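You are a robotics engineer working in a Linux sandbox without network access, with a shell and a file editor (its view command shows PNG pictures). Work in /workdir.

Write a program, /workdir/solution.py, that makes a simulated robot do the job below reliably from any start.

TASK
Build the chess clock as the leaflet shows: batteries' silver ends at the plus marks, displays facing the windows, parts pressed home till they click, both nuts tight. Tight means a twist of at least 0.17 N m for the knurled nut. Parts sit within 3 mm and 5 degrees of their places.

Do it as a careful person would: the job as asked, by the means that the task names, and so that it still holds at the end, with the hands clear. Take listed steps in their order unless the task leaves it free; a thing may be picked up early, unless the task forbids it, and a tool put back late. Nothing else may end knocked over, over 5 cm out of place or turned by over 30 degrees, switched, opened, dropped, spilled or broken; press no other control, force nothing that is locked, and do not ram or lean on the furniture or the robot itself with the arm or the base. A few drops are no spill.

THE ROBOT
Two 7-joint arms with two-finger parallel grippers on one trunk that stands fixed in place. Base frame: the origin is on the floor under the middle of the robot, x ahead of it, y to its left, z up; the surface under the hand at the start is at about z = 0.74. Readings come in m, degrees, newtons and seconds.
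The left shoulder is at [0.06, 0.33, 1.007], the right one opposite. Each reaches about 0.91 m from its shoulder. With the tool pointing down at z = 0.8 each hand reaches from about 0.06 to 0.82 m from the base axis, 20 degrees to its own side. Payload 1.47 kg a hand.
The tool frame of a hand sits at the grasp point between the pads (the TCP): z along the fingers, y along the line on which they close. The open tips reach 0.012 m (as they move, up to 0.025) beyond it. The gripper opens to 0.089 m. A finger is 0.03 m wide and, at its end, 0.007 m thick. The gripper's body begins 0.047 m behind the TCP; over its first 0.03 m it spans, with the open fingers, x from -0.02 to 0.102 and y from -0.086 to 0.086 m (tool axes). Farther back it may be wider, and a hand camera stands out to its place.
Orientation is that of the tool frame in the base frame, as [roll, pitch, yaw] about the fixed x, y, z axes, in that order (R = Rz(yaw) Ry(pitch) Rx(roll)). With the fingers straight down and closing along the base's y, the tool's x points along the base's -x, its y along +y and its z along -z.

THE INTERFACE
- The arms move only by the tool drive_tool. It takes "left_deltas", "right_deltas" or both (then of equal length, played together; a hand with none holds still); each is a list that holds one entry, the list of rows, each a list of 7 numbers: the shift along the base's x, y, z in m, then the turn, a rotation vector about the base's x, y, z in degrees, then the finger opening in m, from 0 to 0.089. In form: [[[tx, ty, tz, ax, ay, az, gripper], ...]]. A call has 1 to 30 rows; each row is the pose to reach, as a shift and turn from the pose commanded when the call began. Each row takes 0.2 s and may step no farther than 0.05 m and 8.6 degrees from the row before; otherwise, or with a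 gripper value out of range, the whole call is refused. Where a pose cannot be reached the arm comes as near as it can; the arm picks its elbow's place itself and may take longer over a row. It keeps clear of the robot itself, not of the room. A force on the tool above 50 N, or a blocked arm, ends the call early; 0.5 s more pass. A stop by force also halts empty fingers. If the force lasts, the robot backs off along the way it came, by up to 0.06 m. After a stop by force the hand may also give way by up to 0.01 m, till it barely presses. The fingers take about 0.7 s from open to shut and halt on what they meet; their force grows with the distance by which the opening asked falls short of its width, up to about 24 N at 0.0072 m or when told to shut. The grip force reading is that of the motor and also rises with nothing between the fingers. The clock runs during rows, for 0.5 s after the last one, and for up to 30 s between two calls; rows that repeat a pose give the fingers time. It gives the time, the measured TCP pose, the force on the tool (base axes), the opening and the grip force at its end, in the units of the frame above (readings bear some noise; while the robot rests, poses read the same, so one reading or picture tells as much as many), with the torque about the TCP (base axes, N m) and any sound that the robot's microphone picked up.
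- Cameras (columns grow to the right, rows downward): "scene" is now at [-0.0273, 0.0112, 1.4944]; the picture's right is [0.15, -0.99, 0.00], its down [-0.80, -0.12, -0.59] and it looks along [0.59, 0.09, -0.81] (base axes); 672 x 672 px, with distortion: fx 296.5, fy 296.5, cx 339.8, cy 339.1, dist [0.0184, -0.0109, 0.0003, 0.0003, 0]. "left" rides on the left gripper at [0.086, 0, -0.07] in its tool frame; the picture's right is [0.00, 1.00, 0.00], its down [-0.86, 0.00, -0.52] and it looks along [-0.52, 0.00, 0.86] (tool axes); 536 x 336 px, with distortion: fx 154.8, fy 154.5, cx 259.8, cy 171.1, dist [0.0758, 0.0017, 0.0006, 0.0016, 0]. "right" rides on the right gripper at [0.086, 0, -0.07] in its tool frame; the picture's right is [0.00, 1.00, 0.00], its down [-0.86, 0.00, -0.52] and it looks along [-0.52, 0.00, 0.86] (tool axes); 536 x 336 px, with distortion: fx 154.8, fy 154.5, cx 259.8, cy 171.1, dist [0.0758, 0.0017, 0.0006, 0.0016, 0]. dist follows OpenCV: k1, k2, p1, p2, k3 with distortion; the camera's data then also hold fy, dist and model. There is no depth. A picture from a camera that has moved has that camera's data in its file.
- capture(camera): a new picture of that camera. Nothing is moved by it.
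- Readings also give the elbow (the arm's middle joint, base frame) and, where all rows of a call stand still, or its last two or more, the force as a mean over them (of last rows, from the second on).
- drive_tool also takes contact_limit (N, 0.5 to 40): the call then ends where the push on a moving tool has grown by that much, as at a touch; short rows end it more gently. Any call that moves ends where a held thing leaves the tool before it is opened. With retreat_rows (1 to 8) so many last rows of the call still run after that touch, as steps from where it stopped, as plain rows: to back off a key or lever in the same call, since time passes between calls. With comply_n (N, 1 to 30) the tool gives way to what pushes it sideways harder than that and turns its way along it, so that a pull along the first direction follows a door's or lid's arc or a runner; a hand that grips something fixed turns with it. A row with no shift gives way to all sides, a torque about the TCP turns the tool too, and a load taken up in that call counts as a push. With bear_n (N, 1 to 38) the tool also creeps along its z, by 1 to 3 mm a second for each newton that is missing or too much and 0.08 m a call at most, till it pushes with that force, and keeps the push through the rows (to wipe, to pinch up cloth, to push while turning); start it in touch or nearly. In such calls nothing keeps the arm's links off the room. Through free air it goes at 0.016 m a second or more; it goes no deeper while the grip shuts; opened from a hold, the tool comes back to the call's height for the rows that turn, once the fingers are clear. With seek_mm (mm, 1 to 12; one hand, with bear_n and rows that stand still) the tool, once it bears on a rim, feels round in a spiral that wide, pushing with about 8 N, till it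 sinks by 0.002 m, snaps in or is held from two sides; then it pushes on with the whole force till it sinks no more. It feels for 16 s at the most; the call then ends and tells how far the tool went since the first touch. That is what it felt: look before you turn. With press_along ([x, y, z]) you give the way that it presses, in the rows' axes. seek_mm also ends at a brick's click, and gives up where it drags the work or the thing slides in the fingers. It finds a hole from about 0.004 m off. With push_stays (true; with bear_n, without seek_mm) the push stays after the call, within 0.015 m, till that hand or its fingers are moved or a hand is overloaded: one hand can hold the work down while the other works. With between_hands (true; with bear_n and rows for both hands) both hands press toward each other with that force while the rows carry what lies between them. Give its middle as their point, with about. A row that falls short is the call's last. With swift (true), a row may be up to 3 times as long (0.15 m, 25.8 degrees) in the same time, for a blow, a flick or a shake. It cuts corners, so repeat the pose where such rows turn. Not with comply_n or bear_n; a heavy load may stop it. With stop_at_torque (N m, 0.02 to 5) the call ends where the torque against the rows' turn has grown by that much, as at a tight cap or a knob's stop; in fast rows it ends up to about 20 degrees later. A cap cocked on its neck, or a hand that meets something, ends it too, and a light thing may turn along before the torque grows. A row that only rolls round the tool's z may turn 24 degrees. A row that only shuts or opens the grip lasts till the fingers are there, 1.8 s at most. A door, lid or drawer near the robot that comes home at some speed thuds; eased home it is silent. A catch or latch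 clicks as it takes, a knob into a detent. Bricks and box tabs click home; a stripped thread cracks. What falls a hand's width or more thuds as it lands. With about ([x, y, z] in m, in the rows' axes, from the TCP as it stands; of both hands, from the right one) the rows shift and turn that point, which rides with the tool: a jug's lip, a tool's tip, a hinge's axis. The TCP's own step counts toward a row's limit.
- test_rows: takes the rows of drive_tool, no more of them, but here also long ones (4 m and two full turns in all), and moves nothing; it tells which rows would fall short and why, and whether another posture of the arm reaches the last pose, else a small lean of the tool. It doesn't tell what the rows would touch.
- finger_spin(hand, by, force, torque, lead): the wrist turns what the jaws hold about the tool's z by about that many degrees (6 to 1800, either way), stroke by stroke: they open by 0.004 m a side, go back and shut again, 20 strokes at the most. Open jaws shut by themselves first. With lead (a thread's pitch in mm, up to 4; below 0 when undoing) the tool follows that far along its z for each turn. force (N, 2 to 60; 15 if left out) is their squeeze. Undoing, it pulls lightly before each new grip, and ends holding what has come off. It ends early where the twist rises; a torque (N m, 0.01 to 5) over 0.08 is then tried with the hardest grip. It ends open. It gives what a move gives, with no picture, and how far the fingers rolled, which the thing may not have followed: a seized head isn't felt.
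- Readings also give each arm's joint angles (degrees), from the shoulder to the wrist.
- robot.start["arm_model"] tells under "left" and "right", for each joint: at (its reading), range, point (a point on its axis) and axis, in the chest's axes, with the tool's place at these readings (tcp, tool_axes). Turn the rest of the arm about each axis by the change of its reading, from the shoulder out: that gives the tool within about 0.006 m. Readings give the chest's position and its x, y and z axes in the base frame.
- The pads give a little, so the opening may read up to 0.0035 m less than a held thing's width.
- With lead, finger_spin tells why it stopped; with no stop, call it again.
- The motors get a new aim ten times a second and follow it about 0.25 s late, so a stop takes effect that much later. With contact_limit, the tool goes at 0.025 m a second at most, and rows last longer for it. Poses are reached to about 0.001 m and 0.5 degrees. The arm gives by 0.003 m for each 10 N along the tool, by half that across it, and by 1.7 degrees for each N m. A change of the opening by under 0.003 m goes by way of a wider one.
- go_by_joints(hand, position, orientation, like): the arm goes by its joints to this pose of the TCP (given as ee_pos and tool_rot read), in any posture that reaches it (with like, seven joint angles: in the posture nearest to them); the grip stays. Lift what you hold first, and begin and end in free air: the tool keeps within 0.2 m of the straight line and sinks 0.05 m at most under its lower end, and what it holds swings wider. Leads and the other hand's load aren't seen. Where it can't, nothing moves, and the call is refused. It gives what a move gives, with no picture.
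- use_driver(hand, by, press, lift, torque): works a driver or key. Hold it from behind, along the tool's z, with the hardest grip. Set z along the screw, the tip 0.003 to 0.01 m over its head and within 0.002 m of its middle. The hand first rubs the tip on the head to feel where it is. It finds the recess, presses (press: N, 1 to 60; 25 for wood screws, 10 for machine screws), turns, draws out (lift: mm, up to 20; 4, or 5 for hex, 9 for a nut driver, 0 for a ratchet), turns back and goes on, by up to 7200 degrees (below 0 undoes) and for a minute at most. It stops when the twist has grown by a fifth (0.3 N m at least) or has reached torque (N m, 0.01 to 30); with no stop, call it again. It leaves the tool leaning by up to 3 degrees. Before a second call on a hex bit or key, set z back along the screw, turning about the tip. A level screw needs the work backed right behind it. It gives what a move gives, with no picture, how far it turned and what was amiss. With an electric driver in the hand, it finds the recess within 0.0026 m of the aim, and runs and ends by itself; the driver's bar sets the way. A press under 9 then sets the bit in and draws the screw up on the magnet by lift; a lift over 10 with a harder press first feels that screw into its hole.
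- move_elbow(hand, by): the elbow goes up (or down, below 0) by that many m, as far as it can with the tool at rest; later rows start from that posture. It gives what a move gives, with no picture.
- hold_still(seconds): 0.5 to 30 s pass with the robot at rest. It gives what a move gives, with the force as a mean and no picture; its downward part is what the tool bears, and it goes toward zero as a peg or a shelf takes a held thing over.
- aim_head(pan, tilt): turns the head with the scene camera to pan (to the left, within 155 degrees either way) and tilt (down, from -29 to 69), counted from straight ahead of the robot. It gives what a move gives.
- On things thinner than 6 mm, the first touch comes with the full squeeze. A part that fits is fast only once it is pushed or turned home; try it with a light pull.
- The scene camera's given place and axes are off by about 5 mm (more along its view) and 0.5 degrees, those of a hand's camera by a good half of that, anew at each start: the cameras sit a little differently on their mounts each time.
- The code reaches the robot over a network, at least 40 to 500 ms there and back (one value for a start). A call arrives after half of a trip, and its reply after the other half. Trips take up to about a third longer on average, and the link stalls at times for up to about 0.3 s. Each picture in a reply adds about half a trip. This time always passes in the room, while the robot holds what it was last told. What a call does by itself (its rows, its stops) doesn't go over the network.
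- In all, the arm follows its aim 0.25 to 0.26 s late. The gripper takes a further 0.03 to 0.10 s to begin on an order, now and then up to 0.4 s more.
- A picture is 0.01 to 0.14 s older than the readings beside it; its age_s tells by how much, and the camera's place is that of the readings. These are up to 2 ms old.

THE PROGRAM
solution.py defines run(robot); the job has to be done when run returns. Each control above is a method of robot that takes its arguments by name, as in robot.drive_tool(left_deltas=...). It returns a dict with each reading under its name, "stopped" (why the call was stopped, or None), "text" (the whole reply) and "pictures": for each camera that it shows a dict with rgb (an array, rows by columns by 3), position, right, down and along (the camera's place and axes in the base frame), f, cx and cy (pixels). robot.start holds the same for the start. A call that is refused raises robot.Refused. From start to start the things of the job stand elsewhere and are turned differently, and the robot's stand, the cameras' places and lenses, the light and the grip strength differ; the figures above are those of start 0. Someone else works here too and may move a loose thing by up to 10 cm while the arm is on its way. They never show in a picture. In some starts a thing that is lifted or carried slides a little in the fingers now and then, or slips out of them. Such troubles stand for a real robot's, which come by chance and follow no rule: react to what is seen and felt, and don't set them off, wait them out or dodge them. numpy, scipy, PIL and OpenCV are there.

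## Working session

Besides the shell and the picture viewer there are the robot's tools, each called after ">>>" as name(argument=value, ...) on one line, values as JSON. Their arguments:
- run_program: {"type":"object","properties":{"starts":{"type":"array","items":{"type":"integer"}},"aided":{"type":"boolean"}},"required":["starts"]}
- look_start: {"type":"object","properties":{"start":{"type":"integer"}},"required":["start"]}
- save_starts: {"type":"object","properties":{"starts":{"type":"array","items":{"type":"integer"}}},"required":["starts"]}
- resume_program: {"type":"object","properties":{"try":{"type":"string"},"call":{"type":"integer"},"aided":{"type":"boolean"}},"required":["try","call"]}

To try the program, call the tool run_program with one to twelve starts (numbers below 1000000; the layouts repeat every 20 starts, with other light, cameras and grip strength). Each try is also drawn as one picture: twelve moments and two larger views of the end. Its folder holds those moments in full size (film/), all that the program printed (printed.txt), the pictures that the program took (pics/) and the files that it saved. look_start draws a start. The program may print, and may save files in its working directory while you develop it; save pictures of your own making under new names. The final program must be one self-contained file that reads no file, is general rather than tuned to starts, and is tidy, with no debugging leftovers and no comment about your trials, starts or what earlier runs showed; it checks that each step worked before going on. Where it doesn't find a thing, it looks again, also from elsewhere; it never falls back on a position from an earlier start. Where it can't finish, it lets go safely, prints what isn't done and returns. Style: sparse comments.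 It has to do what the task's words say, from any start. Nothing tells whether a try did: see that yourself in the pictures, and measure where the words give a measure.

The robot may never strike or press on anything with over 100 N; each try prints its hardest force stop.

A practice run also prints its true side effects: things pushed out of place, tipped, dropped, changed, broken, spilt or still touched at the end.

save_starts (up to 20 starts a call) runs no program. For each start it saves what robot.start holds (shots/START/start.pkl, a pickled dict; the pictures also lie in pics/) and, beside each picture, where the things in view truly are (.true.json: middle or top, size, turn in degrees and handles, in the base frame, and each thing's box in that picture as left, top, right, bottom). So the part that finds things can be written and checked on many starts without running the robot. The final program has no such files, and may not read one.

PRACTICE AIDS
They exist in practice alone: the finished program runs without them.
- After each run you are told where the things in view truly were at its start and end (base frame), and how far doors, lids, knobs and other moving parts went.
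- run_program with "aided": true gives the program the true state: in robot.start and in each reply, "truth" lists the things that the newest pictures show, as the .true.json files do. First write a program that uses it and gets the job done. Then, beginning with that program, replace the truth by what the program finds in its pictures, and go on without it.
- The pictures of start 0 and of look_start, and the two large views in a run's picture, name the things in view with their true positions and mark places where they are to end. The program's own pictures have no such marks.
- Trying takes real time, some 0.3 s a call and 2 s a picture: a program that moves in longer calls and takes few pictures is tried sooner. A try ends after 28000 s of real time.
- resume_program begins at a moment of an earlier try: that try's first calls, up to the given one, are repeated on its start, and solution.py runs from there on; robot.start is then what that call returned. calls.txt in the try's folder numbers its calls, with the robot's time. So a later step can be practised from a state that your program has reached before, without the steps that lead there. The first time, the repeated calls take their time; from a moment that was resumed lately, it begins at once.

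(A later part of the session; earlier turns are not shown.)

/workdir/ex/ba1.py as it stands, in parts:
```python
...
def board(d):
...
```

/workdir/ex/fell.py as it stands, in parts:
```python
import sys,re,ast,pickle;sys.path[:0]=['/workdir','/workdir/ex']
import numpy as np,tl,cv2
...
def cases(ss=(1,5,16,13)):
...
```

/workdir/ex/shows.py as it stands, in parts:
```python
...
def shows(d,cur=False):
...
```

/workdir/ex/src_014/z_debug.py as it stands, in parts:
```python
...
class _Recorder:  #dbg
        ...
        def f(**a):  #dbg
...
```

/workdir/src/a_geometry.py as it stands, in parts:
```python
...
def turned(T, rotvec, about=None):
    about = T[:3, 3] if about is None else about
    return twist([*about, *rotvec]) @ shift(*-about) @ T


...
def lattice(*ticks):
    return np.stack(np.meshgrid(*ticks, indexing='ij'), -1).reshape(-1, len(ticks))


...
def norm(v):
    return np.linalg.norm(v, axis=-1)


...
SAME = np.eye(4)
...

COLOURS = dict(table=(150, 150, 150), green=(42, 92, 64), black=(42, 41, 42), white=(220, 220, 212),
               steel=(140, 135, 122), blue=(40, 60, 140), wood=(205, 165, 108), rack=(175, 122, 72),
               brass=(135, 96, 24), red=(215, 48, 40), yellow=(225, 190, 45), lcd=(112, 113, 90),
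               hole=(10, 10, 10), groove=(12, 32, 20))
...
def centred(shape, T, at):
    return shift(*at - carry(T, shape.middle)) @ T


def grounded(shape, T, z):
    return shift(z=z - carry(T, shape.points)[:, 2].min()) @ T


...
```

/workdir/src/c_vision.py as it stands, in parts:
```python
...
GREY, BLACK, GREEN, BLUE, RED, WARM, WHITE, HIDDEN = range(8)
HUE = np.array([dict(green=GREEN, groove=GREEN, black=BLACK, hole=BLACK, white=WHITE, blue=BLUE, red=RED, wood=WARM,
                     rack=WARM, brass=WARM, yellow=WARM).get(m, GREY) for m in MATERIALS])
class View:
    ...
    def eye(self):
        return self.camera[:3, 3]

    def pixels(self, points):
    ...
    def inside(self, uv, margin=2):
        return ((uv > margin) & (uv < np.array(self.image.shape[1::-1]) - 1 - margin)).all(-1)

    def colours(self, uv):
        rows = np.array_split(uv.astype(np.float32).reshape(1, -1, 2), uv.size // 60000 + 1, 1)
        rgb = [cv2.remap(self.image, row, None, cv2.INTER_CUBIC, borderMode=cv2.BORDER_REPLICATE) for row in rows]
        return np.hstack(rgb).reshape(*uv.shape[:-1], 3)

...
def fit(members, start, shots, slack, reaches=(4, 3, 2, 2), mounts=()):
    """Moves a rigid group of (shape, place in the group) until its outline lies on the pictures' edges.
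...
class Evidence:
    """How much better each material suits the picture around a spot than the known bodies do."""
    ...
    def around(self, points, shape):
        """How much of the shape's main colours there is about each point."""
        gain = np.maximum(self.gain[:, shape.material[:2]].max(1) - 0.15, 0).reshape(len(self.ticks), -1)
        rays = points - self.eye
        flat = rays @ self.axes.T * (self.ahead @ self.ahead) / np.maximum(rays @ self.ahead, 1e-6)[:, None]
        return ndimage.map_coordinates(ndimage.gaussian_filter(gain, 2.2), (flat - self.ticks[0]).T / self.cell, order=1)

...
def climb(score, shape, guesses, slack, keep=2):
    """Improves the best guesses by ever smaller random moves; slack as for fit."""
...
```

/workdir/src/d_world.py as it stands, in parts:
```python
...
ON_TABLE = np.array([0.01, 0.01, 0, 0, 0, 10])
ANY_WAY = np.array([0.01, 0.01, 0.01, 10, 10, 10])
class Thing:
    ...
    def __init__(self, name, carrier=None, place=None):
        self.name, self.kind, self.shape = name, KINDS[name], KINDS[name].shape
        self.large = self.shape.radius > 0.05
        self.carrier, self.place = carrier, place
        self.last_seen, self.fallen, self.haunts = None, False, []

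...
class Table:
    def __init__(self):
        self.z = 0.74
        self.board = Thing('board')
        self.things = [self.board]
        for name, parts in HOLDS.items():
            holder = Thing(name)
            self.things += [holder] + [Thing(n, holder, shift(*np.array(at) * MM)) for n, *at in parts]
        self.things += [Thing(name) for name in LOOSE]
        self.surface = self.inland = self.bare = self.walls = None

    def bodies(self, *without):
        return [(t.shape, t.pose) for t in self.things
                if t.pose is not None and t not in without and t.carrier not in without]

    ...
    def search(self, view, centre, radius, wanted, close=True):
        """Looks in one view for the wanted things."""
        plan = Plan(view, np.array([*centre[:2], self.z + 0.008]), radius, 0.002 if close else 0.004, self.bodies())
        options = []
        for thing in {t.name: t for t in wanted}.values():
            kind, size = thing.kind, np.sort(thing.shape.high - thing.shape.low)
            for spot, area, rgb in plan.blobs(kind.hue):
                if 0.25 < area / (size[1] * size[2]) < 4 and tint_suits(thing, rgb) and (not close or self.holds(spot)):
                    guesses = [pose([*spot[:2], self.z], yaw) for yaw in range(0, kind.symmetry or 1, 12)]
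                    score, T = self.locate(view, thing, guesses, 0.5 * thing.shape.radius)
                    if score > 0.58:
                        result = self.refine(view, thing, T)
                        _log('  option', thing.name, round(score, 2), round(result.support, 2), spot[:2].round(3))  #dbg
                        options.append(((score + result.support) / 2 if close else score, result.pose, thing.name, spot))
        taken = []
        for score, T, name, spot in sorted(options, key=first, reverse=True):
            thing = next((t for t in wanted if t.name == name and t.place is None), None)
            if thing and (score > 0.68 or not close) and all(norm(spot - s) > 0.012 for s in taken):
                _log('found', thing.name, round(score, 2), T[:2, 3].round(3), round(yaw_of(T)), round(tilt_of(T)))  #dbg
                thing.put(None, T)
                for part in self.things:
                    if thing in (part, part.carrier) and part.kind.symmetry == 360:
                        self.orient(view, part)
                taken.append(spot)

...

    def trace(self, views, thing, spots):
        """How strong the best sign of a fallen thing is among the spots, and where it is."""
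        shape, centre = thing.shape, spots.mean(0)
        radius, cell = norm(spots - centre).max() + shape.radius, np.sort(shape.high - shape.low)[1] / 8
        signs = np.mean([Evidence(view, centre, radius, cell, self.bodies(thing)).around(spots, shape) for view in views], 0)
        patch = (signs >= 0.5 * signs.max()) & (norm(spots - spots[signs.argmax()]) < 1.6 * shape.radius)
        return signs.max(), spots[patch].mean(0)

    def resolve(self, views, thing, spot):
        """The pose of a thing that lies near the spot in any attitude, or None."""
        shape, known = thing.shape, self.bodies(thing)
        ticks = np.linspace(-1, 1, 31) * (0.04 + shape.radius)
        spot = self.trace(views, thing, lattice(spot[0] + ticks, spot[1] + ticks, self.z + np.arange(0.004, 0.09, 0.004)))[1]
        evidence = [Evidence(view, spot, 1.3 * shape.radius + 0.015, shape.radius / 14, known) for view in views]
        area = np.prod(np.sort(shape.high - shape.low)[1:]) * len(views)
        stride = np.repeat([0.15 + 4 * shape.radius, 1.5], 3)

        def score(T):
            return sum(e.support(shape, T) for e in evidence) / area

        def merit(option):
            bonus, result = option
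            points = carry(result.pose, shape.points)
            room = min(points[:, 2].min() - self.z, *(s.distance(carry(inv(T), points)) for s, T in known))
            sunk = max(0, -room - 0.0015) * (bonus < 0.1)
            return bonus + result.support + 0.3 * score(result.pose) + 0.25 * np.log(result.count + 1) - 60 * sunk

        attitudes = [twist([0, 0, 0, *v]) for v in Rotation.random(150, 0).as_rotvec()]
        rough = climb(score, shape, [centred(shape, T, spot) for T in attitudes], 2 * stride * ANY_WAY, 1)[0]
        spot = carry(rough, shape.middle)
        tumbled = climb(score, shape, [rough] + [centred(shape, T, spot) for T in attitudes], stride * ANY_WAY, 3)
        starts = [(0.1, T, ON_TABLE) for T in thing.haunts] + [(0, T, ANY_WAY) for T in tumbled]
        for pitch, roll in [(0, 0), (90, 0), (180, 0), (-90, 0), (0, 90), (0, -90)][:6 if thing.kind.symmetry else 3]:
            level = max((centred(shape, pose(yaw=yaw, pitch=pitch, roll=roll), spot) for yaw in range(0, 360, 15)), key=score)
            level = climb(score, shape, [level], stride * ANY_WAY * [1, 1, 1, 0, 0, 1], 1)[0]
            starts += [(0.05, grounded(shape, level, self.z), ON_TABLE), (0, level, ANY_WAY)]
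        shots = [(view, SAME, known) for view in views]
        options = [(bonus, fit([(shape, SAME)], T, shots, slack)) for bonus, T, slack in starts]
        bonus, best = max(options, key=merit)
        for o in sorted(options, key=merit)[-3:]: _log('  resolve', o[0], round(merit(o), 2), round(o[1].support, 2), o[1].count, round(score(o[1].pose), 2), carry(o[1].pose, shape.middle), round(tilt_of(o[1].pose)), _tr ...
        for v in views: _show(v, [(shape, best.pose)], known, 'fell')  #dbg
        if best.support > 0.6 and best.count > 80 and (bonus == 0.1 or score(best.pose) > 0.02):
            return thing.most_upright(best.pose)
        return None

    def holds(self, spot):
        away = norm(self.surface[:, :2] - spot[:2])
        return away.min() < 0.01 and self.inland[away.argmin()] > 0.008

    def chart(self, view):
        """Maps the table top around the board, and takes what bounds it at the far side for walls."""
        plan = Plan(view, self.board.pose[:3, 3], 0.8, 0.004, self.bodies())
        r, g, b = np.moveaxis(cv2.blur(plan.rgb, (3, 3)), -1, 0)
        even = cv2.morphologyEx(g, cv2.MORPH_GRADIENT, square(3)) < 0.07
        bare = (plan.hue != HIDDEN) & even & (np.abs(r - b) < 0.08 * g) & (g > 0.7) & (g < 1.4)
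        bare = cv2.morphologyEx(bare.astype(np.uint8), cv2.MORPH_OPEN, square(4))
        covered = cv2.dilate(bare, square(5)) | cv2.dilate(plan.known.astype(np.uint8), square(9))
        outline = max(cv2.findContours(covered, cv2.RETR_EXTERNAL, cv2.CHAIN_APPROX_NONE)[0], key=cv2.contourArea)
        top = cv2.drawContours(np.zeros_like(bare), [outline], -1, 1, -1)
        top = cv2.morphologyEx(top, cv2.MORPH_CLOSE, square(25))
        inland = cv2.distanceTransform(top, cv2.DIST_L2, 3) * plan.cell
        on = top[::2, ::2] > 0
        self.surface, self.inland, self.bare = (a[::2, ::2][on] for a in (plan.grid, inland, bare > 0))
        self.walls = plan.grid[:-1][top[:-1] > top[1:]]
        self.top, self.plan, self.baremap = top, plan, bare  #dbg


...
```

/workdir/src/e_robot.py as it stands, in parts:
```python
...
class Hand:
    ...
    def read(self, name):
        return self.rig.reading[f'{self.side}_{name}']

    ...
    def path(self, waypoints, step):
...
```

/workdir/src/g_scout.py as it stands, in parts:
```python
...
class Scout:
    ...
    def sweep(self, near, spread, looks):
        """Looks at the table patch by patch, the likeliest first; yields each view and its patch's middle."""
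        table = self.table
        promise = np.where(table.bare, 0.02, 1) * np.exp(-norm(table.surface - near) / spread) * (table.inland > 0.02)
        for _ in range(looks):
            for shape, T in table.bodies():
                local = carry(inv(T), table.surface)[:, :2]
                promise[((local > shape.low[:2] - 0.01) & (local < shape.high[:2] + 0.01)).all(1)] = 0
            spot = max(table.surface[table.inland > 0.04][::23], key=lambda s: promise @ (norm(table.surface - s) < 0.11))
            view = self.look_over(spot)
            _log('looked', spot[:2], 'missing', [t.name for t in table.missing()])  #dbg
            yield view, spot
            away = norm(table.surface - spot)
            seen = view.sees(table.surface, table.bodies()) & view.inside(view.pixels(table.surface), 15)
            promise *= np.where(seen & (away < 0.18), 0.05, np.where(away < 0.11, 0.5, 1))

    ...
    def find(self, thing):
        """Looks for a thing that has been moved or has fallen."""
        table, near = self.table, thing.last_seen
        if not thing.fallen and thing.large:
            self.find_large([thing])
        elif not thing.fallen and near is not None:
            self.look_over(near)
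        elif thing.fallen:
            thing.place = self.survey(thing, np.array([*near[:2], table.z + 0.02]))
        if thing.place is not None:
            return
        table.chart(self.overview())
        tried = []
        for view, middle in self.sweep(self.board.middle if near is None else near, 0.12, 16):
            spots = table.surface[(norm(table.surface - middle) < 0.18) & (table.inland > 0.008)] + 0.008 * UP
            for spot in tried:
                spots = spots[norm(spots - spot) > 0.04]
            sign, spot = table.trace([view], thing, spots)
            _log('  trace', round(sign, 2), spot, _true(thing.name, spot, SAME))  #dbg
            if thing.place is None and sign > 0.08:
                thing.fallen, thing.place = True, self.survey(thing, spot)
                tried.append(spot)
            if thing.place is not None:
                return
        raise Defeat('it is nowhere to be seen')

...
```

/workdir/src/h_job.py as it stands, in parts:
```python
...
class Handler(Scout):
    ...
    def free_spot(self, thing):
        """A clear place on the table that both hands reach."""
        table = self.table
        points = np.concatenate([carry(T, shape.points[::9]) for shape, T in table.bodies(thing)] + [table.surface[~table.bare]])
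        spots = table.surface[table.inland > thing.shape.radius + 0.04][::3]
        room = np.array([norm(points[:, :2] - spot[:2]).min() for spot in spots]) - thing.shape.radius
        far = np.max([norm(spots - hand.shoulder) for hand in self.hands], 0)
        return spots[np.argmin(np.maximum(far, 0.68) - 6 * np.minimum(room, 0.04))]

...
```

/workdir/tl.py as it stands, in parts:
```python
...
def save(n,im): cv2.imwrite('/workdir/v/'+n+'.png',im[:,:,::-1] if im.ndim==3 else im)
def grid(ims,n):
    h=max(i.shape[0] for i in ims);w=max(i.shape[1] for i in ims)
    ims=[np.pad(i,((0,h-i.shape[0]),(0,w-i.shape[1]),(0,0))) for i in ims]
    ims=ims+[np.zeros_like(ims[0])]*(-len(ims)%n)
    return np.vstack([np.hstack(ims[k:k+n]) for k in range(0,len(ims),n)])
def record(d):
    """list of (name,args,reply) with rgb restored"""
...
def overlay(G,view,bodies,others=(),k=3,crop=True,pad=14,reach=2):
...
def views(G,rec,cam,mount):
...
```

```bash
cd /workdir; cat tl.py ex/shows.py; python3 - <<'E'
import tl
rec=tl.record('keep/014/014_start3')
ks=set()
for n,a,o in rec: ks|=set(o)
print(sorted(ks))
for n,a,o in rec:
    if 'left_mean force' in o or 'right_mean force' in o: print(o['text']); break
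E
```

```text
import pickle,json,cv2,numpy as np,glob,os
def ray(p,u,v):
    K=np.array([[p['f'],0,p['cx']],[0,p['fy'],p['cy']],[0,0,1.]])
    xy=cv2.undistortPointsIter(np.array([[[u,v]]],float),K,np.array(p['dist'],float),None,None,(3,50,1e-9))[0,0]
    d=xy[0]*np.array(p['right'])+xy[1]*np.array(p['down'])+np.array(p['along'])
    return d/np.linalg.norm(d)
def atz(p,u,v,z):
    d=ray(p,u,v);o=np.array(p['position']);return o+d*(z-o[2])/d[2]
def tri(obs):
    A=np.zeros((3,3));b=np.zeros(3)
    for p,u,v in obs:
        d=ray(p,u,v);M=np.eye(3)-np.outer(d,d);A+=M;b+=M@np.array(p['position'])
    return np.linalg.solve(A,b)
def proj(p,P):
    P=np.asarray(P,float)-np.array(p['position'])
    z=P@np.array(p['along']);x=P@np.array(p['right'])/z;y=P@np.array(p['down'])/z
    k1,k2,p1,p2,k3=p['dist'];r2=x*x+y*y;k=1+k1*r2+k2*r2*r2
    return np.stack([(x*k+2*p1*x*y+p2*(r2+2*x*x))*p['f']+p['cx'],(y*k+p1*(r2+2*y*y)+2*p2*x*y)*p['fy']+p['cy']],-1)
def load(f):
    f=f.replace('.png','');p=json.load(open(f+'.json'));p['rgb']=cv2.imread(f+'.png')[:,:,::-1].copy()
    for k in ('position','right','down','along','dist'):p[k]=np.array(p[k],float)
    return p
def start(s): return pickle.load(open(f'/workdir/shots/{s}/start.pkl','rb'))
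def warp(p,o,ex,ey,w,h,res):
    I,J=np.meshgrid(np.arange(int(h/res))*res,np.arange(int(w/res))*res,indexing='ij')
    uv=proj(p,np.array(o)+J[...,None]*np.array(ex)+I[...,None]*np.array(ey)).astype('f')
    return cv2.remap(p['rgb'],uv[...,0],uv[...,1],cv2.INTER_CUBIC)
def save(n,im): cv2.imwrite('/workdir/v/'+n+'.png',im[:,:,::-1] if im.ndim==3 else im)
def grid(ims,n):
    h=max(i.shape[0] for i in ims);w=max(i.shape[1] for i in ims)
    ims=[np.pad(i,((0,h-i.shape[0]),(0,w-i.shape[1]),(0,0))) for i in ims]
    ims=ims+[np.zeros_like(ims[0])]*(-len(ims)%n)
    return np.vstack([np.hstack(ims[k:k+n]) for k in range(0,len(ims),n)])
def record(d):
    """list of (name,args,reply) with rgb restored"""
    out=[];f=open(d+'/record.pkl','rb')
    try:
        while True: out.append(pickle.load(f))
    except EOFError: pass
    for c in('left','right','scene'):
        fs=sorted(glob.glob(f'{d}/pics/*_{c}.png'),key=lambda s:int(os.path.basename(s).split('_')[0]))
        ps=[o['pictures'][c] for n,a,o in out if c in o['pictures']]
        if len(fs)!=len(ps): print('PIC COUNT',c,len(fs),len(ps))
        for p,x in zip(ps,fs): p['rgb']=cv2.imread(x)[:,:,::-1].copy()
    return out
def src(*names):
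    return ''.join(open(f).read() for f in sorted(glob.glob('/workdir/src/*.py')) if not names or os.path.basename(f)[0] in names[0])
def overlay(G,view,bodies,others=(),k=3,crop=True,pad=14,reach=2):
    pts,g,off,w=G['find_edges'](view,bodies,others,reach)
    im=cv2.resize(np.clip(view.image*(150/view.grey),0,255),None,fx=k,fy=k,interpolation=cv2.INTER_CUBIC)
    im=(255*(np.clip(im,0,255)/255)**.75).astype(np.uint8)
    uv=view.pixels(pts) if len(pts) else np.zeros((0,2))
    for (u,v),o,ww in zip(uv,off,w):
        c=(0,255,0) if abs(o)<.8 and ww>.15 else (255,0,255)
        cv2.circle(im,(int(round((u+.5)*k-.5)),int(round((v+.5)*k-.5))),0 if k<5 else 1,c,-1)
    if crop:
        uv=view.pixels(np.concatenate([G['carry'](T,s.corners) for s,T in bodies]))
        lo=np.clip(uv.min(0)-pad,0,np.array(view.image.shape[1::-1])-10).astype(int)*k;hi=np.maximum(uv.max(0)+pad,10).astype(int)*k
        im=im[lo[1]:hi[1],lo[0]:hi[0]]
    return im
def views(G,rec,cam,mount):
    out=[];o=dict(rec[0][2])
    for n,a,o1 in rec[1:]:
        o.update(o1)
        if cam in o['pictures']:
            rob=[(G['gripper'](o[h+'_width']),G['pose'](o[h+'_ee_pos'],*o[h+'_tool_rot'][::-1])) for h in('left','right')]
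            out.append(G['View'](o['pictures'][cam],mount,rob))
    return out
"""python3 ex/shows.py RUNDIR tagregex from to [cols] [size]: overlays saved by _show"""
import sys,re,pickle;sys.path[:0]=['/workdir']
import tl,cv2,numpy as np
def shows(d,cur=False):
    G={'__name__':'__main__'};exec(tl.src() if cur else open(d+'/solution.py').read(),G);rec=tl.record(d);f=open(d+'/shows.pkl','rb');out=[]
    B=lambda l:[(G['KINDS'][n].shape,T) for n,T in l]
    try:
        while True:
            n,vn,tag,given,mount,rob,b,o=pickle.load(f)
            v=G['View'](list(rec[vn][2]['pictures'].values())[0],mount,[(G['gripper'](w),T) for w,T in rob]);v.given=given
            out.append((n,tag,v,B(b),B(o),[x[0] for x in b]))
    except EOFError:pass
    return G,out
if __name__=='__main__':
    a=sys.argv;ims=[];S=int(a[6]) if len(a)>6 else 380
    for d in a[1].split(','):
      G,out=shows(d)
      for n,tag,v,b,o,names in out:
        if re.search(a[2],tag+':'+names[0]) and int(a[3])<=n<=int(a[4]):
            sz=max(tl.overlay(G,v,b,o,k=1).shape[:2]);im=tl.overlay(G,v,b,o,k=max(2,min(8,S//sz)))
            if max(im.shape)>S:im=cv2.resize(im,None,fx=S/max(im.shape),fy=S/max(im.shape),interpolation=cv2.INTER_AREA)
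            im=im.copy();cv2.putText(im,f'{n} {tag}',(2,14),0,.5,(255,255,0),1);ims.append(im)
    tl.save('a',tl.grid(ims,int(a[5]) if len(a)>5 else 4))
['arm_model', 'chest axes', 'chest position', 'fingers rolled', 'head pan, tilt', 'heard', 'left hand out of reach, approached as far as the arm can', "left joints allow a turn about the tool's z of", 'left_ee_pos', 'left_elbow', 'left_ft_force', 'left_ft_torque', 'left_grip_force', 'left_joint angles', 'left_mean force', 'left_tool_rot', 'left_width', 'pictures', "right joints allow a turn about the tool's z of", 'right_ee_pos', 'right_elbow', 'right_ft_force', 'right_ft_torque', 'right_grip_force', 'right_joint angles', 'right_mean force', 'right_tool_rot', 'right_width', 'stopped', 'stopped in row 14 (left hand)', 'stopped in row 18 (left hand)', 'stopped in row 19 (left hand)', 'stopped in row 3 (left hand)', 'stopped in row 3 (right hand)', 'stopped in row 4 (left hand)', 'stopped in row 5 (left hand)', 'stopped in row 6 (left hand)', 'stopped in row 7 (right hand)', 'stopped in row 9 (right hand)', 'strokes', 't', 'taken', 'text', 'the left tool went since the first touch', 'the right tool went since the first touch', 'truth']
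t: 9.4
left_ee_pos: [0.3136, 0.5848, 1.0011]
left_tool_rot: [179.8, -0.2, 45.1]
left_ft_force: [0.6, -0.2, -0.2]
left_mean force: [0.05, 0.25, -0.1]
left_ft_torque: [-0.01, 0.04, 0.0]
left_width: 0.0887
left_grip_force: 0.0
left_joint angles: [-26.7, -23.8, -16.1, 133.6, -6.7, 69.3, 6.0]
left_elbow: [-0.0114, 0.3109, 1.2945]
right_ee_pos: [0.427, -0.178, 1.0344]
right_tool_rot: [-180.0, 0.0, 180.0]
right_ft_force: [0.5, 0.5, -0.1]
right_mean force: [-0.21, -0.03, 0.01]
right_ft_torque: [0.02, 0.01, -0.02]
right_width: 0.0889
right_grip_force: 0.1
right_joint angles: [81.9, -26.4, -49.2, 121.3, -20.2, 77.4, -139.6]
right_elbow: [0.0865, -0.4332, 1.2849]
left joints allow a turn about the tool's z of: [240.0, -180.0]
chest position: [0.0001, 0.0, 1.0071]
chest axes: [[1.0, 0.0, 0.0], [0.0, 1.0, 0.0], [0.0, 0.0, 1.0]]
head pan, tilt: [0.1, 52.0]
```

```bash
cd /workdir; sed -i 's/self.last_seen, self.fallen, self.haunts = None, False, \[\]/self.last_seen, self.fallen, self.haunts, self.misses = None, False, [], 0/' src/d_world.py
cat > ex/t_ev.py <<'E'
import sys,time,io,contextlib,pickle;sys.path[:0]=['/workdir','/workdir/ex']
import numpy as np,cv2,tl
from fell import cases
want={(1,66),(1,230),(5,166),(16,62),(16,86),(16,210),(16,257)}
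ims=[]
for G,s,n,name,t,vs,o,mv in cases([1,5,16]):
    if (s,n) not in want: continue
    th=G['Thing'](name);c=np.array(t['centre']);sh=th.shape
    for v in vs[:2]:
        e=G['Evidence'](v,c,.1,.001,o);N=len(e.ticks)
        g=np.maximum(e.gain[:,sh.material[:2]].max(1)-.15,0).reshape(N,N)
        im=np.clip(v.colours(v.pixels(e.eye+e.rays)).reshape(N,N,3),0,255).astype(np.uint8).copy()
        cv2.putText(im,f'{s}/{n} {name}',(2,12),0,.45,(255,255,0))
        ims+=[im,np.repeat(np.clip(g*300,0,255).astype(np.uint8)[...,None],3,2)]
tl.save('a',tl.grid(ims,8))
E
OMP_NUM_THREADS=1 python3 ex/t_ev.py
```

```text
(no output)
```

View /workdir/v/a.png

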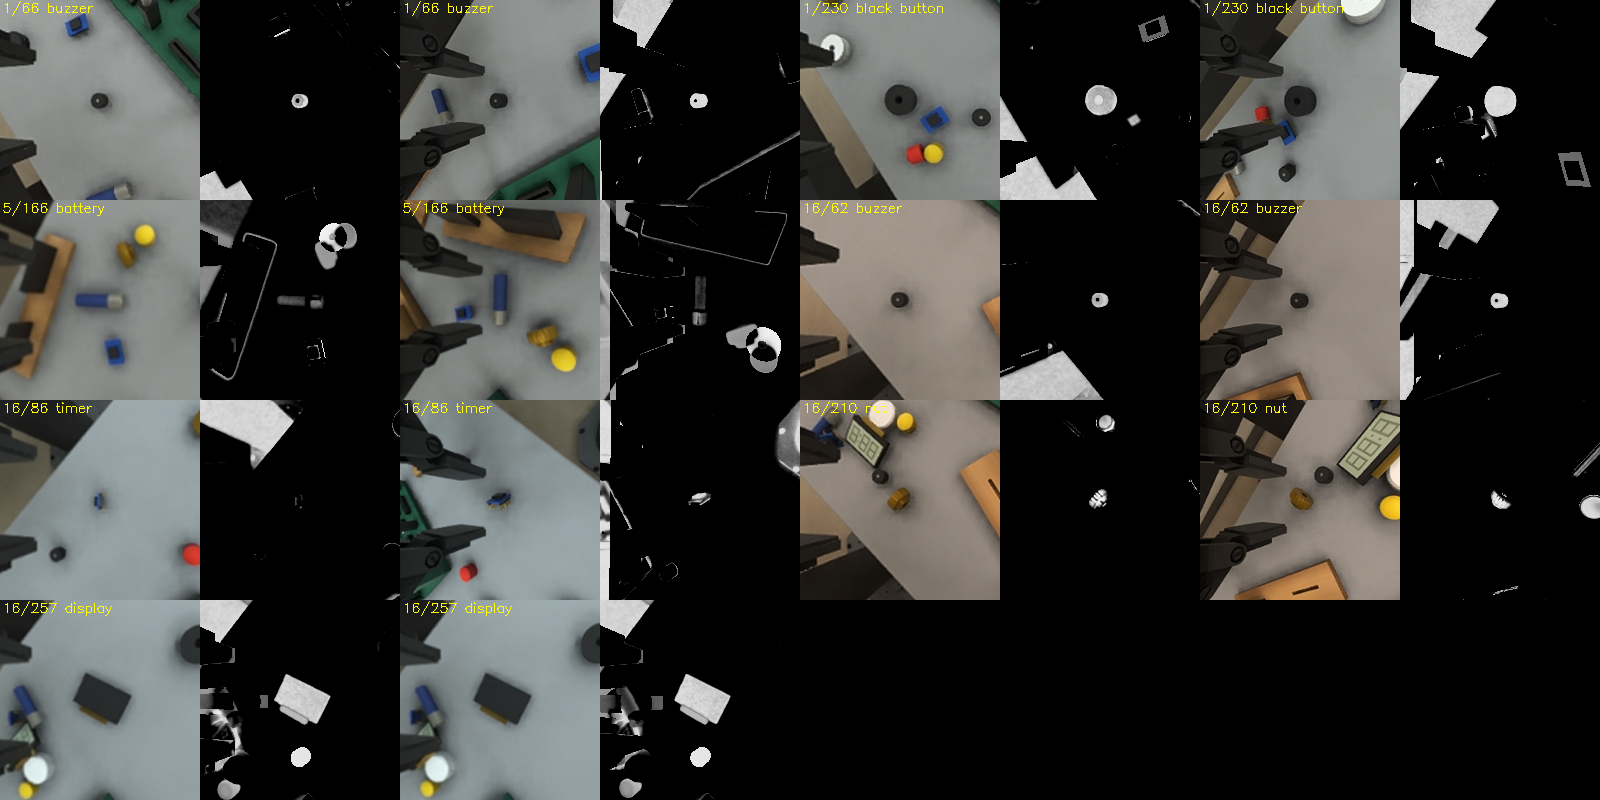

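```bash
cd /workdir; python3 - <<'E'
import re
p='src/d_world.py';s=open(p).read()
s=s.replace("""        self.surface = self.inland = self.bare = self.walls = None
""","""        self.map = self.surface = self.bare = self.walls = None
""")
s=s.replace("(not close or self.holds(spot))","(not close or self.inland(spot) > 0.008)")
s=s.replace('''    def trace(self, views, thing, spots):''','''    def evidence(self, view, thing, centre, radius, cell):
        """Evidence for the thing, leaving out what is seen past the table's edge."""
        result = Evidence(view, centre, radius, cell, self.bodies(thing))
        ground = view.eye + result.rays * (self.z - view.eye[2]) / np.minimum(result.rays[:, 2:], -1e-6)
        result.gain[(self.inland(ground) < 0.012) & np.isinf(result.depth)] = 0
        return result

    def trace(self, views, thing, spots):''')
s=s.replace("""        signs = np.mean([Evidence(view, centre, radius, cell, self.bodies(thing)).around(spots, shape) for view in views], 0)
""","""        signs = np.sqrt([self.evidence(view, thing, centre, radius, cell).around(spots, shape) for view in views]).mean(0) ** 2
""")
s=s.replace("[Evidence(view, spot, 1.3 * shape.radius + 0.015, shape.radius / 14, known) for view in views]","[self.evidence(view, thing, spot, 1.3 * shape.radius + 0.015, shape.radius / 14) for view in views]")
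s=s.replace('''    def holds(self, spot):
        away = norm(self.surface[:, :2] - spot[:2])
        return away.min() < 0.01 and self.inland[away.argmin()] > 0.008
''','''    def inland(self, points):
        """How far the points are from the table's edge."""
        plan, distances = self.map
        cells = np.clip(np.rint((points - plan.grid[0, 0]) / plan.cell).astype(int), 0, len(distances) - 1)
        return distances[cells[..., 0], cells[..., 1]]
''')
s=s.replace('''        inland = cv2.distanceTransform(top, cv2.DIST_L2, 3) * plan.cell
        on = top[::2, ::2] > 0
        self.surface, self.inland, self.bare = (a[::2, ::2][on] for a in (plan.grid, inland, bare > 0))
''','''        self.map = plan, cv2.distanceTransform(top, cv2.DIST_L2, 3) * plan.cell
        self.surface, self.bare = (a[::2, ::2][top[::2, ::2] > 0] for a in (plan.grid, bare > 0))
''')
open(p,'w').write(s)
p='src/g_scout.py';s=open(p).read()
s=s.replace("""        table = self.table
        promise = np.where(table.bare, 0.02, 1) * np.exp(-norm(table.surface - near) / spread) * (table.inland > 0.02)
""","""        table, inland = self.table, self.table.inland(self.table.surface)
        promise = np.where(table.bare, 0.02, 1) * np.exp(-norm(table.surface - near) / spread) * (inland > 0.02)
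""").replace("table.surface[table.inland > 0.04][::23]","table.surface[inland > 0.04][::23]")
s=s.replace("table.surface[(norm(table.surface - middle) < 0.18) & (table.inland > 0.008)]","table.surface[norm(table.surface - middle) < 0.18]")
open(p,'w').write(s)
p='src/h_job.py';s=open(p).read()
s=s.replace("table.surface[table.inland > thing","table.surface[table.inland(table.surface) > thing")
open(p,'w').write(s)
E
grep -n "inland" src/*.py | cut -c1-150
cat > ex/t_res.py <<'E'
import sys,time,io,contextlib,pickle;sys.path[:0]=['/workdir','/workdir/ex']
import numpy as np,tl
from fell import cases
rng=np.random.default_rng(1);out=[];sv={}
for G,s,n,name,t,vs,o,mv in cases([int(a) for a in sys.argv[1:]]):
    if (s,n) in ((1,141),(1,170),(5,332),(16,186),(16,279)):continue
    th=G['Thing'](name);c=np.array(t['centre']);tb=G['Table']();tb.bodies=lambda *a:o
    if s not in sv: sv[s]=tl.views(G,tl.record(f'keep/014/014_start{s}'),'scene',np.zeros(6))[1]
    tb.board.place=o[0][1];tb.chart(sv[s]);t0=time.time()
    with contextlib.redirect_stdout(io.StringIO()) as f:T=tb.resolve(vs,th,c+rng.normal(size=3)*.015)
    L=[l.split() for l in f.getvalue().split('\n') if l]
    tk=np.arange(-.12,.12,.008);sg,sp=tb.trace(vs[:1],th,G['lattice'](c[0]+tk,c[1]+tk,[.748]))
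    print(s,n,name[:8],t['tilt'],'->',T is not None and f"t{G['tilt_of'](T):.0f} e{np.linalg.norm(G['carry'](T,th.shape.middle)-c)*1e3:.1f}",' '.join(L[-1][2:7]),f'{time.time()-t0:.0f}s trace {sg:.2f} {np.linalg.norm(sp-c)*1e3:.0f}',flush=True)
    if T is not None:out.append((name,T,[(next(k for k,v in G['KINDS'].items() if v.shape is s_),T_) for s_,T_ in o],s))
pickle.dump(out,open(f'ex/fallen{sys.argv[1]}.pkl','wb'))
E
export OMP_NUM_THREADS=1; (python3 ex/t_res.py 1 13 > /tmp/a.txt 2>&1 & python3 ex/t_res.py 5 16 > /tmp/b.txt 2>&1; wait); cat /tmp/a.txt /tmp/b.txt
```

```text
src/d_world.py:160:                if 0.25 < area / (size[1] * size[2]) < 4 and tint_suits(thing, rgb) and (not close or self.inland(spot) > 0.008):
src/d_world.py:194:        result.gain[(self.inland(ground) < 0.012) & np.isinf(result.depth)] = 0
src/d_world.py:242:    def inland(self, points):
src/g_scout.py:112:        table, inland = self.table, self.table.inland(self.table.surface)
src/g_scout.py:113:        promise = np.where(table.bare, 0.02, 1) * np.exp(-norm(table.surface - near) / spread) * (inland > 0.02)
src/g_scout.py:118:            spot = max(table.surface[inland > 0.04][::23], key=lambda s: promise @ (norm(table.surface - s) < 0.11))
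src/h_job.py:132:        spots = table.surface[table.inland(table.surface) > thing.shape.radius + 0.04][::3]
1 66 buzzer 0 -> t0 e0.5 0.05 2.83 0.99 578 0.66 12s trace 0.44 4
1 117 nut 0 -> t0 e0.8 0.05 2.79 0.93 888 0.39 11s trace 0.39 3
1 194 red butt 90 -> t89 e2.2 0 2.48 0.74 545 0.53 13s trace 0.47 4
1 230 black bu 180 -> t180 e0.9 0.05 2.92 0.98 877 0.67 15s trace 0.52 0
1 256 display 90 -> t90 e0.8 0.05 2.87 0.98 804 0.55 14s trace 0.57 6
1 295 window p 90 -> False 0.05 1.91 0.05 1213 0.09 13s trace 0.54 104
13 183 display 12 -> t13 e0.5 0 2.36 0.89 462 0.26 14s trace 0.29 34
5 69 timer 0 -> t0 e0.5 0.05 2.81 0.93 915 0.42 16s trace 0.34 2
5 139 white bu 0 -> t0 e0.5 0.05 2.62 0.89 673 0.16 9s trace 0.32 2
5 166 battery 15 -> False 0.05 1.79 0.25 409 -0.04 14s trace 0.58 63
5 191 display 90 -> t90 e0.9 0.05 2.8 0.92 803 0.53 15s trace 0.54 5
5 214 red butt 0 -> t0 e0.5 0.05 2.73 0.95 554 0.49 15s trace 0.45 4
5 239 nut 0 -> t0 e0.7 0.05 2.69 0.84 892 0.34 13s trace 0.36 3
5 264 black bu 86 -> t96 e2.5 0 2.53 0.76 643 0.53 12s trace 0.41 9
5 288 display 90 -> t90 e1.0 0.05 2.8 0.93 802 0.51 11s trace 0.51 6
16 62 buzzer 0 -> t0 e0.8 0.05 2.82 0.98 580 0.64 10s trace 0.47 2
16 86 timer 70 -> False 0.05 1.69 0.01 790 -0.14 14s trace 0.05 111
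16 140 white bu 0 -> t0 e0.9 0.05 2.61 0.86 672 0.22 7s trace 0.37 0
16 210 nut 90 -> t90 e0.3 0.05 2.74 0.95 744 0.3 8s trace 0.30 77
16 233 black bu 180 -> t180 e0.8 0.05 2.92 0.98 880 0.66 7s trace 0.56 2
16 257 display 90 -> t90 e0.7 0 2.72 0.96 622 0.51 6s trace 0.58 5
```

```bash
cd /workdir; cat > ex/t_col.py <<'E'
import sys;sys.path[:0]=['/workdir','/workdir/ex']
import numpy as np,cv2,tl,collections,glob
from shows import shows
acc=collections.defaultdict(list)
for d in sorted(glob.glob('keep/014/*'))[int(sys.argv[1])::2]:
    G,out=shows(d,True);a=collections.defaultdict(list);seen=collections.Counter()
    for n,tag,v,b,o,names in out:
        if tag!=names[0] or seen[tag]>1:continue
        seen[tag]+=1
        sh,T=b[0];c=G['carry'](T,sh.middle);e=G['Evidence'](v,c,sh.radius*1.2,sh.radius/40,[]);N=len(e.ticks)
        _,m,body=G['cast']([*b,*o,*v.robot],e.eye,e.rays);uv=v.pixels(e.eye+e.rays);rgb=v.colours(uv)/v.grey*150
        for k in np.unique(m[(body>=0)&(body<len(b))]):
            mask=cv2.erode(((m==k)&(body>=0)&(body<len(b))&v.inside(uv)).reshape(N,N).astype(np.uint8),np.ones((5,5),np.uint8)).ravel()>0
            if mask.sum()>10:a[(tag,G['MATERIALS'][k])].append(np.median(rgb[mask],0))
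    for k in a:acc[k].append(np.median(a[k],0))
for k in sorted(acc):
    x=np.array(acc[k]);print(k,G['COLOURS'][k[1]],len(x),np.median(x,0).round(),x.min(0).round(),x.max(0).round())
E
OMP_NUM_THREADS=1 python3 ex/t_col.py 0
```

```text
('battery', 'blue') (40, 60, 140) 4 [ 46.  59. 104.] [45. 58. 99.] [ 52.  65. 113.]
('battery', 'steel') (140, 135, 122) 4 [120. 115. 105.] [115. 110.  99.] [131. 127. 117.]
('black button', 'black') (42, 41, 42) 3 [41. 40. 39.] [39. 37. 37.] [47. 45. 44.]
('board', 'green') (42, 92, 64) 6 [37. 73. 56.] [35. 68. 52.] [42. 84. 64.]
('buzzer', 'black') (42, 41, 42) 4 [41. 39. 38.] [39. 37. 36.] [41. 40. 39.]
('nut', 'brass') (135, 96, 24) 2 [113.  84.  25.] [101.  74.  21.] [125.  94.  28.]
('nut', 'hole') (10, 10, 10) 2 [59. 34.  2.] [56. 34. -0.] [62. 35.  5.]
('rack', 'rack') (175, 122, 72) 6 [126.  89.  54.] [114.  80.  49.] [131.  93.  57.]
('rack', 'wood') (205, 165, 108) 6 [137. 102.  62.] [128.  95.  58.] [142. 108.  67.]
('red button', 'red') (215, 48, 40) 3 [172.  51.  42.] [161.  47.  38.] [200.  58.  46.]
('stand', 'black') (42, 41, 42) 6 [44. 40. 37.] [39. 34. 30.] [51. 46. 42.]
('stand', 'rack') (175, 122, 72) 6 [157. 115.  73.] [136.  98.  62.] [163. 121.  76.]
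('timer', 'black') (42, 41, 42) 4 [35. 36. 42.] [34. 34. 38.] [39. 41. 50.]
('timer', 'blue') (40, 60, 140) 4 [ 37.  65. 121.] [ 34.  59. 111.] [ 42.  69. 128.]
('top panel', 'wood') (205, 165, 108) 4 [205. 171. 117.] [189. 156. 107.] [215. 182. 128.]
('white button', 'white') (220, 220, 212) 2 [208. 208. 206.] [202. 203. 203.] [215. 212. 210.]
('yellow button', 'yellow') (225, 190, 45) 2 [201. 171.  40.] [199. 170.  40.] [203. 172.  41.]
```

```bash
cd /workdir; python3 - <<'E'
p='src/a_geometry.py';s=open(p).read()
s=s.replace("green=(42, 92, 64)","green=(39, 80, 58)").replace("steel=(140, 135, 122), blue=(40, 60, 140)","steel=(128, 123, 112), blue=(42, 61, 114)").replace("brass=(135, 96, 24), red=(215, 48, 40)","brass=(120, 87, 24), red=(180, 51, 42)")
open(p,'w').write(s)
p='src/c_vision.py';s=open(p).read()
s=s.replace("np.maximum(self.gain[:, shape.material[:2]].max(1) - 0.15, 0)","np.maximum(self.gain[:, main].max(1), 0)")
s=s.replace('''        gain = np.maximum(self.gain''','''        main = [m for m in shape.material[:2] if HUE[m] != GREY]
        gain = np.maximum(self.gain''')
open(p,'w').write(s)
E
sed -i 's/^want=.*/want={(1,295),(5,166),(16,86),(13,183)}/; s/cases(\[1,5,16\])/cases([1,5,16,13])/; s/sh.material\[:2\]\].max(1)-.15/[m for m in sh.material[:2] if G["HUE"][m]]].max(1)/; s/vs\[:2\]/vs[:4]/' ex/t_ev.py;OMP_NUM_THREADS=1 python3 ex/t_ev.py
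```

```text
(no output)
```

View /workdir/v/a.png

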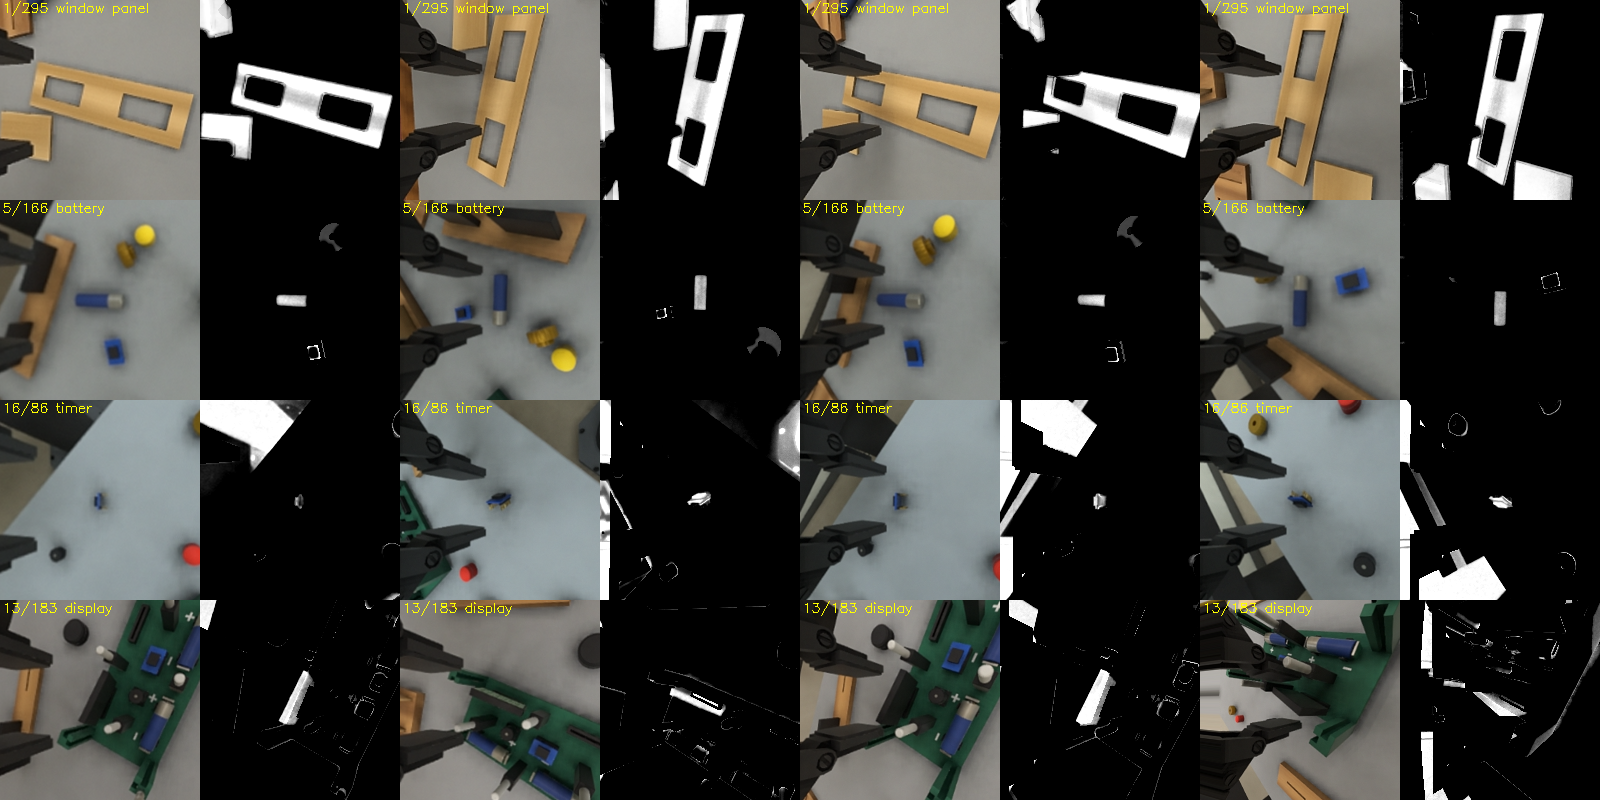

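```bash
cd /workdir; python3 - <<'E'
p='src/d_world.py';s=open(p).read()
s=s.replace("        spot = self.trace(views, thing, lattice(","        seed = self.trace(views, thing, lattice(")
s=s.replace("[self.evidence(view, thing, spot, 1.3 * shape.radius + 0.015, shape.radius / 14) for view in views]","[self.evidence(view, thing, seed, 1.6 * shape.radius + 0.012, shape.radius / 13) for view in views]")
s=s.replace("rough = climb(score, shape, [centred(shape, T, spot) for T in attitudes], 2 * stride * ANY_WAY, 1)[0]","rough = climb(score, shape, [centred(shape, T, at) for T in attitudes for at in (seed, spot)], 2 * stride * ANY_WAY, 1)[0]")
open(p,'w').write(s)
E
export OMP_NUM_THREADS=1; (python3 ex/t_res.py 1 13 > /tmp/a.txt 2>&1 & python3 ex/t_res.py 5 16 > /tmp/b.txt 2>&1; wait); cat /tmp/a.txt /tmp/b.txt
```

```text
1 66 buzzer 0 -> t0 e0.5 0.05 2.83 0.99 578 0.66 10s trace 0.56 4
1 117 nut 0 -> t0 e0.8 0.05 2.82 0.93 890 0.45 11s trace 0.57 3
1 194 red butt 90 -> t90 e2.2 0.05 2.56 0.73 546 0.69 12s trace 0.73 2
1 230 black bu 180 -> t180 e0.9 0.05 2.93 0.98 879 0.67 10s trace 0.65 0
1 256 display 90 -> t90 e0.8 0.05 2.87 0.98 804 0.57 11s trace 0.67 6
1 295 window p 90 -> t90 e0.5 0.05 2.73 0.72 1324 0.53 13s trace 0.67 100
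13 183 display 12 -> t13 e0.5 0 2.35 0.89 465 0.25 13s trace 0.36 34
5 69 timer 0 -> t0 e0.5 0.05 2.83 0.92 915 0.53 15s trace 0.59 1
5 139 white bu 0 -> t0 e0.5 0.05 2.62 0.89 672 0.16 9s trace 0.43 2
5 166 battery 15 -> t0 e15.1 0.05 2.46 0.68 734 0.26 10s trace 0.52 12
5 191 display 90 -> t90 e0.9 0.05 2.81 0.92 803 0.54 10s trace 0.64 6
5 214 red butt 0 -> t0 e0.5 0.05 2.76 0.93 556 0.66 12s trace 0.73 2
5 239 nut 0 -> t0 e0.7 0.05 2.7 0.84 892 0.39 12s trace 0.56 2
5 264 black bu 86 -> t96 e2.5 0 2.52 0.75 643 0.52 11s trace 0.53 9
5 288 display 90 -> t90 e1.0 0.05 2.8 0.92 802 0.52 10s trace 0.62 6
16 62 buzzer 0 -> t0 e0.8 0.05 2.82 0.98 578 0.64 9s trace 0.59 2
16 86 timer 70 -> t70 e1.0 0 2.61 0.88 842 0.13 12s trace 0.12 5
16 140 white bu 0 -> t0 e0.9 0.05 2.61 0.87 671 0.22 7s trace 0.49 2
16 210 nut 90 -> t90 e0.3 0.05 2.75 0.95 744 0.34 7s trace 0.43 6
16 233 black bu 180 -> t180 e0.8 0.05 2.93 0.98 878 0.66 7s trace 0.69 2
16 257 display 90 -> t90 e0.7 0.05 2.8 0.98 641 0.51 5s trace 0.67 5
```

```bash
cd /workdir; python3 - <<'E'
p='src/d_world.py';s=open(p).read()
s=s.replace("""        options = [(bonus, fit([(shape, SAME)], T, shots, slack)) for bonus, T, slack in starts]
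        bonus, best = max(options, key=merit)
""","""        options = [(bonus, fit([(shape, SAME)], T, shots, ON_TABLE if bonus else ANY_WAY)) for bonus, T in starts]
        rough = max(options, key=merit)[1].pose
        for axis in np.eye(3):
            flipped = rough @ turned(SAME, np.pi * axis, shape.centre[0] if thing.kind.symmetry else shape.middle)
            options += [(0, fit([(shape, SAME)], flipped, shots, ANY_WAY)),
                        (0.03, fit([(shape, SAME)], grounded(shape, flipped, self.z), shots, ON_TABLE))]
        bonus, best = max(options, key=merit)
""")
s=s.replace("[(0.1, T, ON_TABLE) for T in thing.haunts] + [(0, T, ANY_WAY) for T in tumbled]","[(0.1, T) for T in thing.haunts] + [(0, T) for T in tumbled]").replace("[(0.05, grounded(shape, level, self.z), ON_TABLE), (0, level, ANY_WAY)]","[(0.05, grounded(shape, level, self.z)), (0, level)]")
open(p,'w').write(s)
E
cat > ex/t_res2.py <<'E'
import sys,time,io,contextlib,pickle;sys.path[:0]=['/workdir','/workdir/ex']
import numpy as np,tl,cv2
from fell import cases
rng=np.random.default_rng(1);ims=[];sv={}
for G,s,n,name,t,vs,o,mv in cases([1,5]):
    if (s,n) not in ((1,194),(5,166),(5,264)):continue
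    th=G['Thing'](name);c=np.array(t['centre']);tb=G['Table']();tb.bodies=lambda *a:o
    if s not in sv: sv[s]=tl.views(G,tl.record(f'keep/014/014_start{s}'),'scene',np.zeros(6))[1]
    tb.board.place=o[0][1];tb.chart(sv[s]);np.set_printoptions(precision=4)
    T=tb.resolve(vs,th,c+rng.normal(size=3)*.015);print(t['centre'],mv)
    ims+=[cv2.resize(tl.overlay(G,v,[(th.shape,T)],o,k=6,pad=6),(260,260)) for v in vs[:4]]
tl.save('a',tl.grid(ims,4))
E
OMP_NUM_THREADS=1 python3 ex/t_res2.py
```

```text
[0]   resolve 0 2.52 0.74 542 0.7 [ 0.3031 -0.0823  0.7482] 89 
[0]   resolve 0.03 2.55 0.73 547 0.7 [ 0.3031 -0.0823  0.7483] 90 
[0]   resolve 0.05 2.56 0.73 546 0.7 [ 0.3031 -0.0823  0.7483] 90 
[0.301, -0.083, 0.748] 0.0
[0]   resolve 0.05 2.65 0.82 748 0.41 [0.512  0.0381 0.747 ] 180 
[0]   resolve 0.05 2.65 0.82 746 0.41 [0.512  0.0381 0.747 ] 90 
[0]   resolve 0.05 2.65 0.82 749 0.41 [0.512  0.0381 0.747 ] 90 
[0.512, 0.038, 0.747] 0.0
[0]   resolve 0 2.64 0.86 669 0.51 [0.5788 0.0706 0.755 ] 89 
[0]   resolve 0.03 2.64 0.84 646 0.51 [0.5787 0.0707 0.7548] 90 
[0]   resolve 0.03 2.64 0.84 647 0.51 [0.5787 0.0707 0.7548] 90 
[0.579, 0.07, 0.755] 0.0
```

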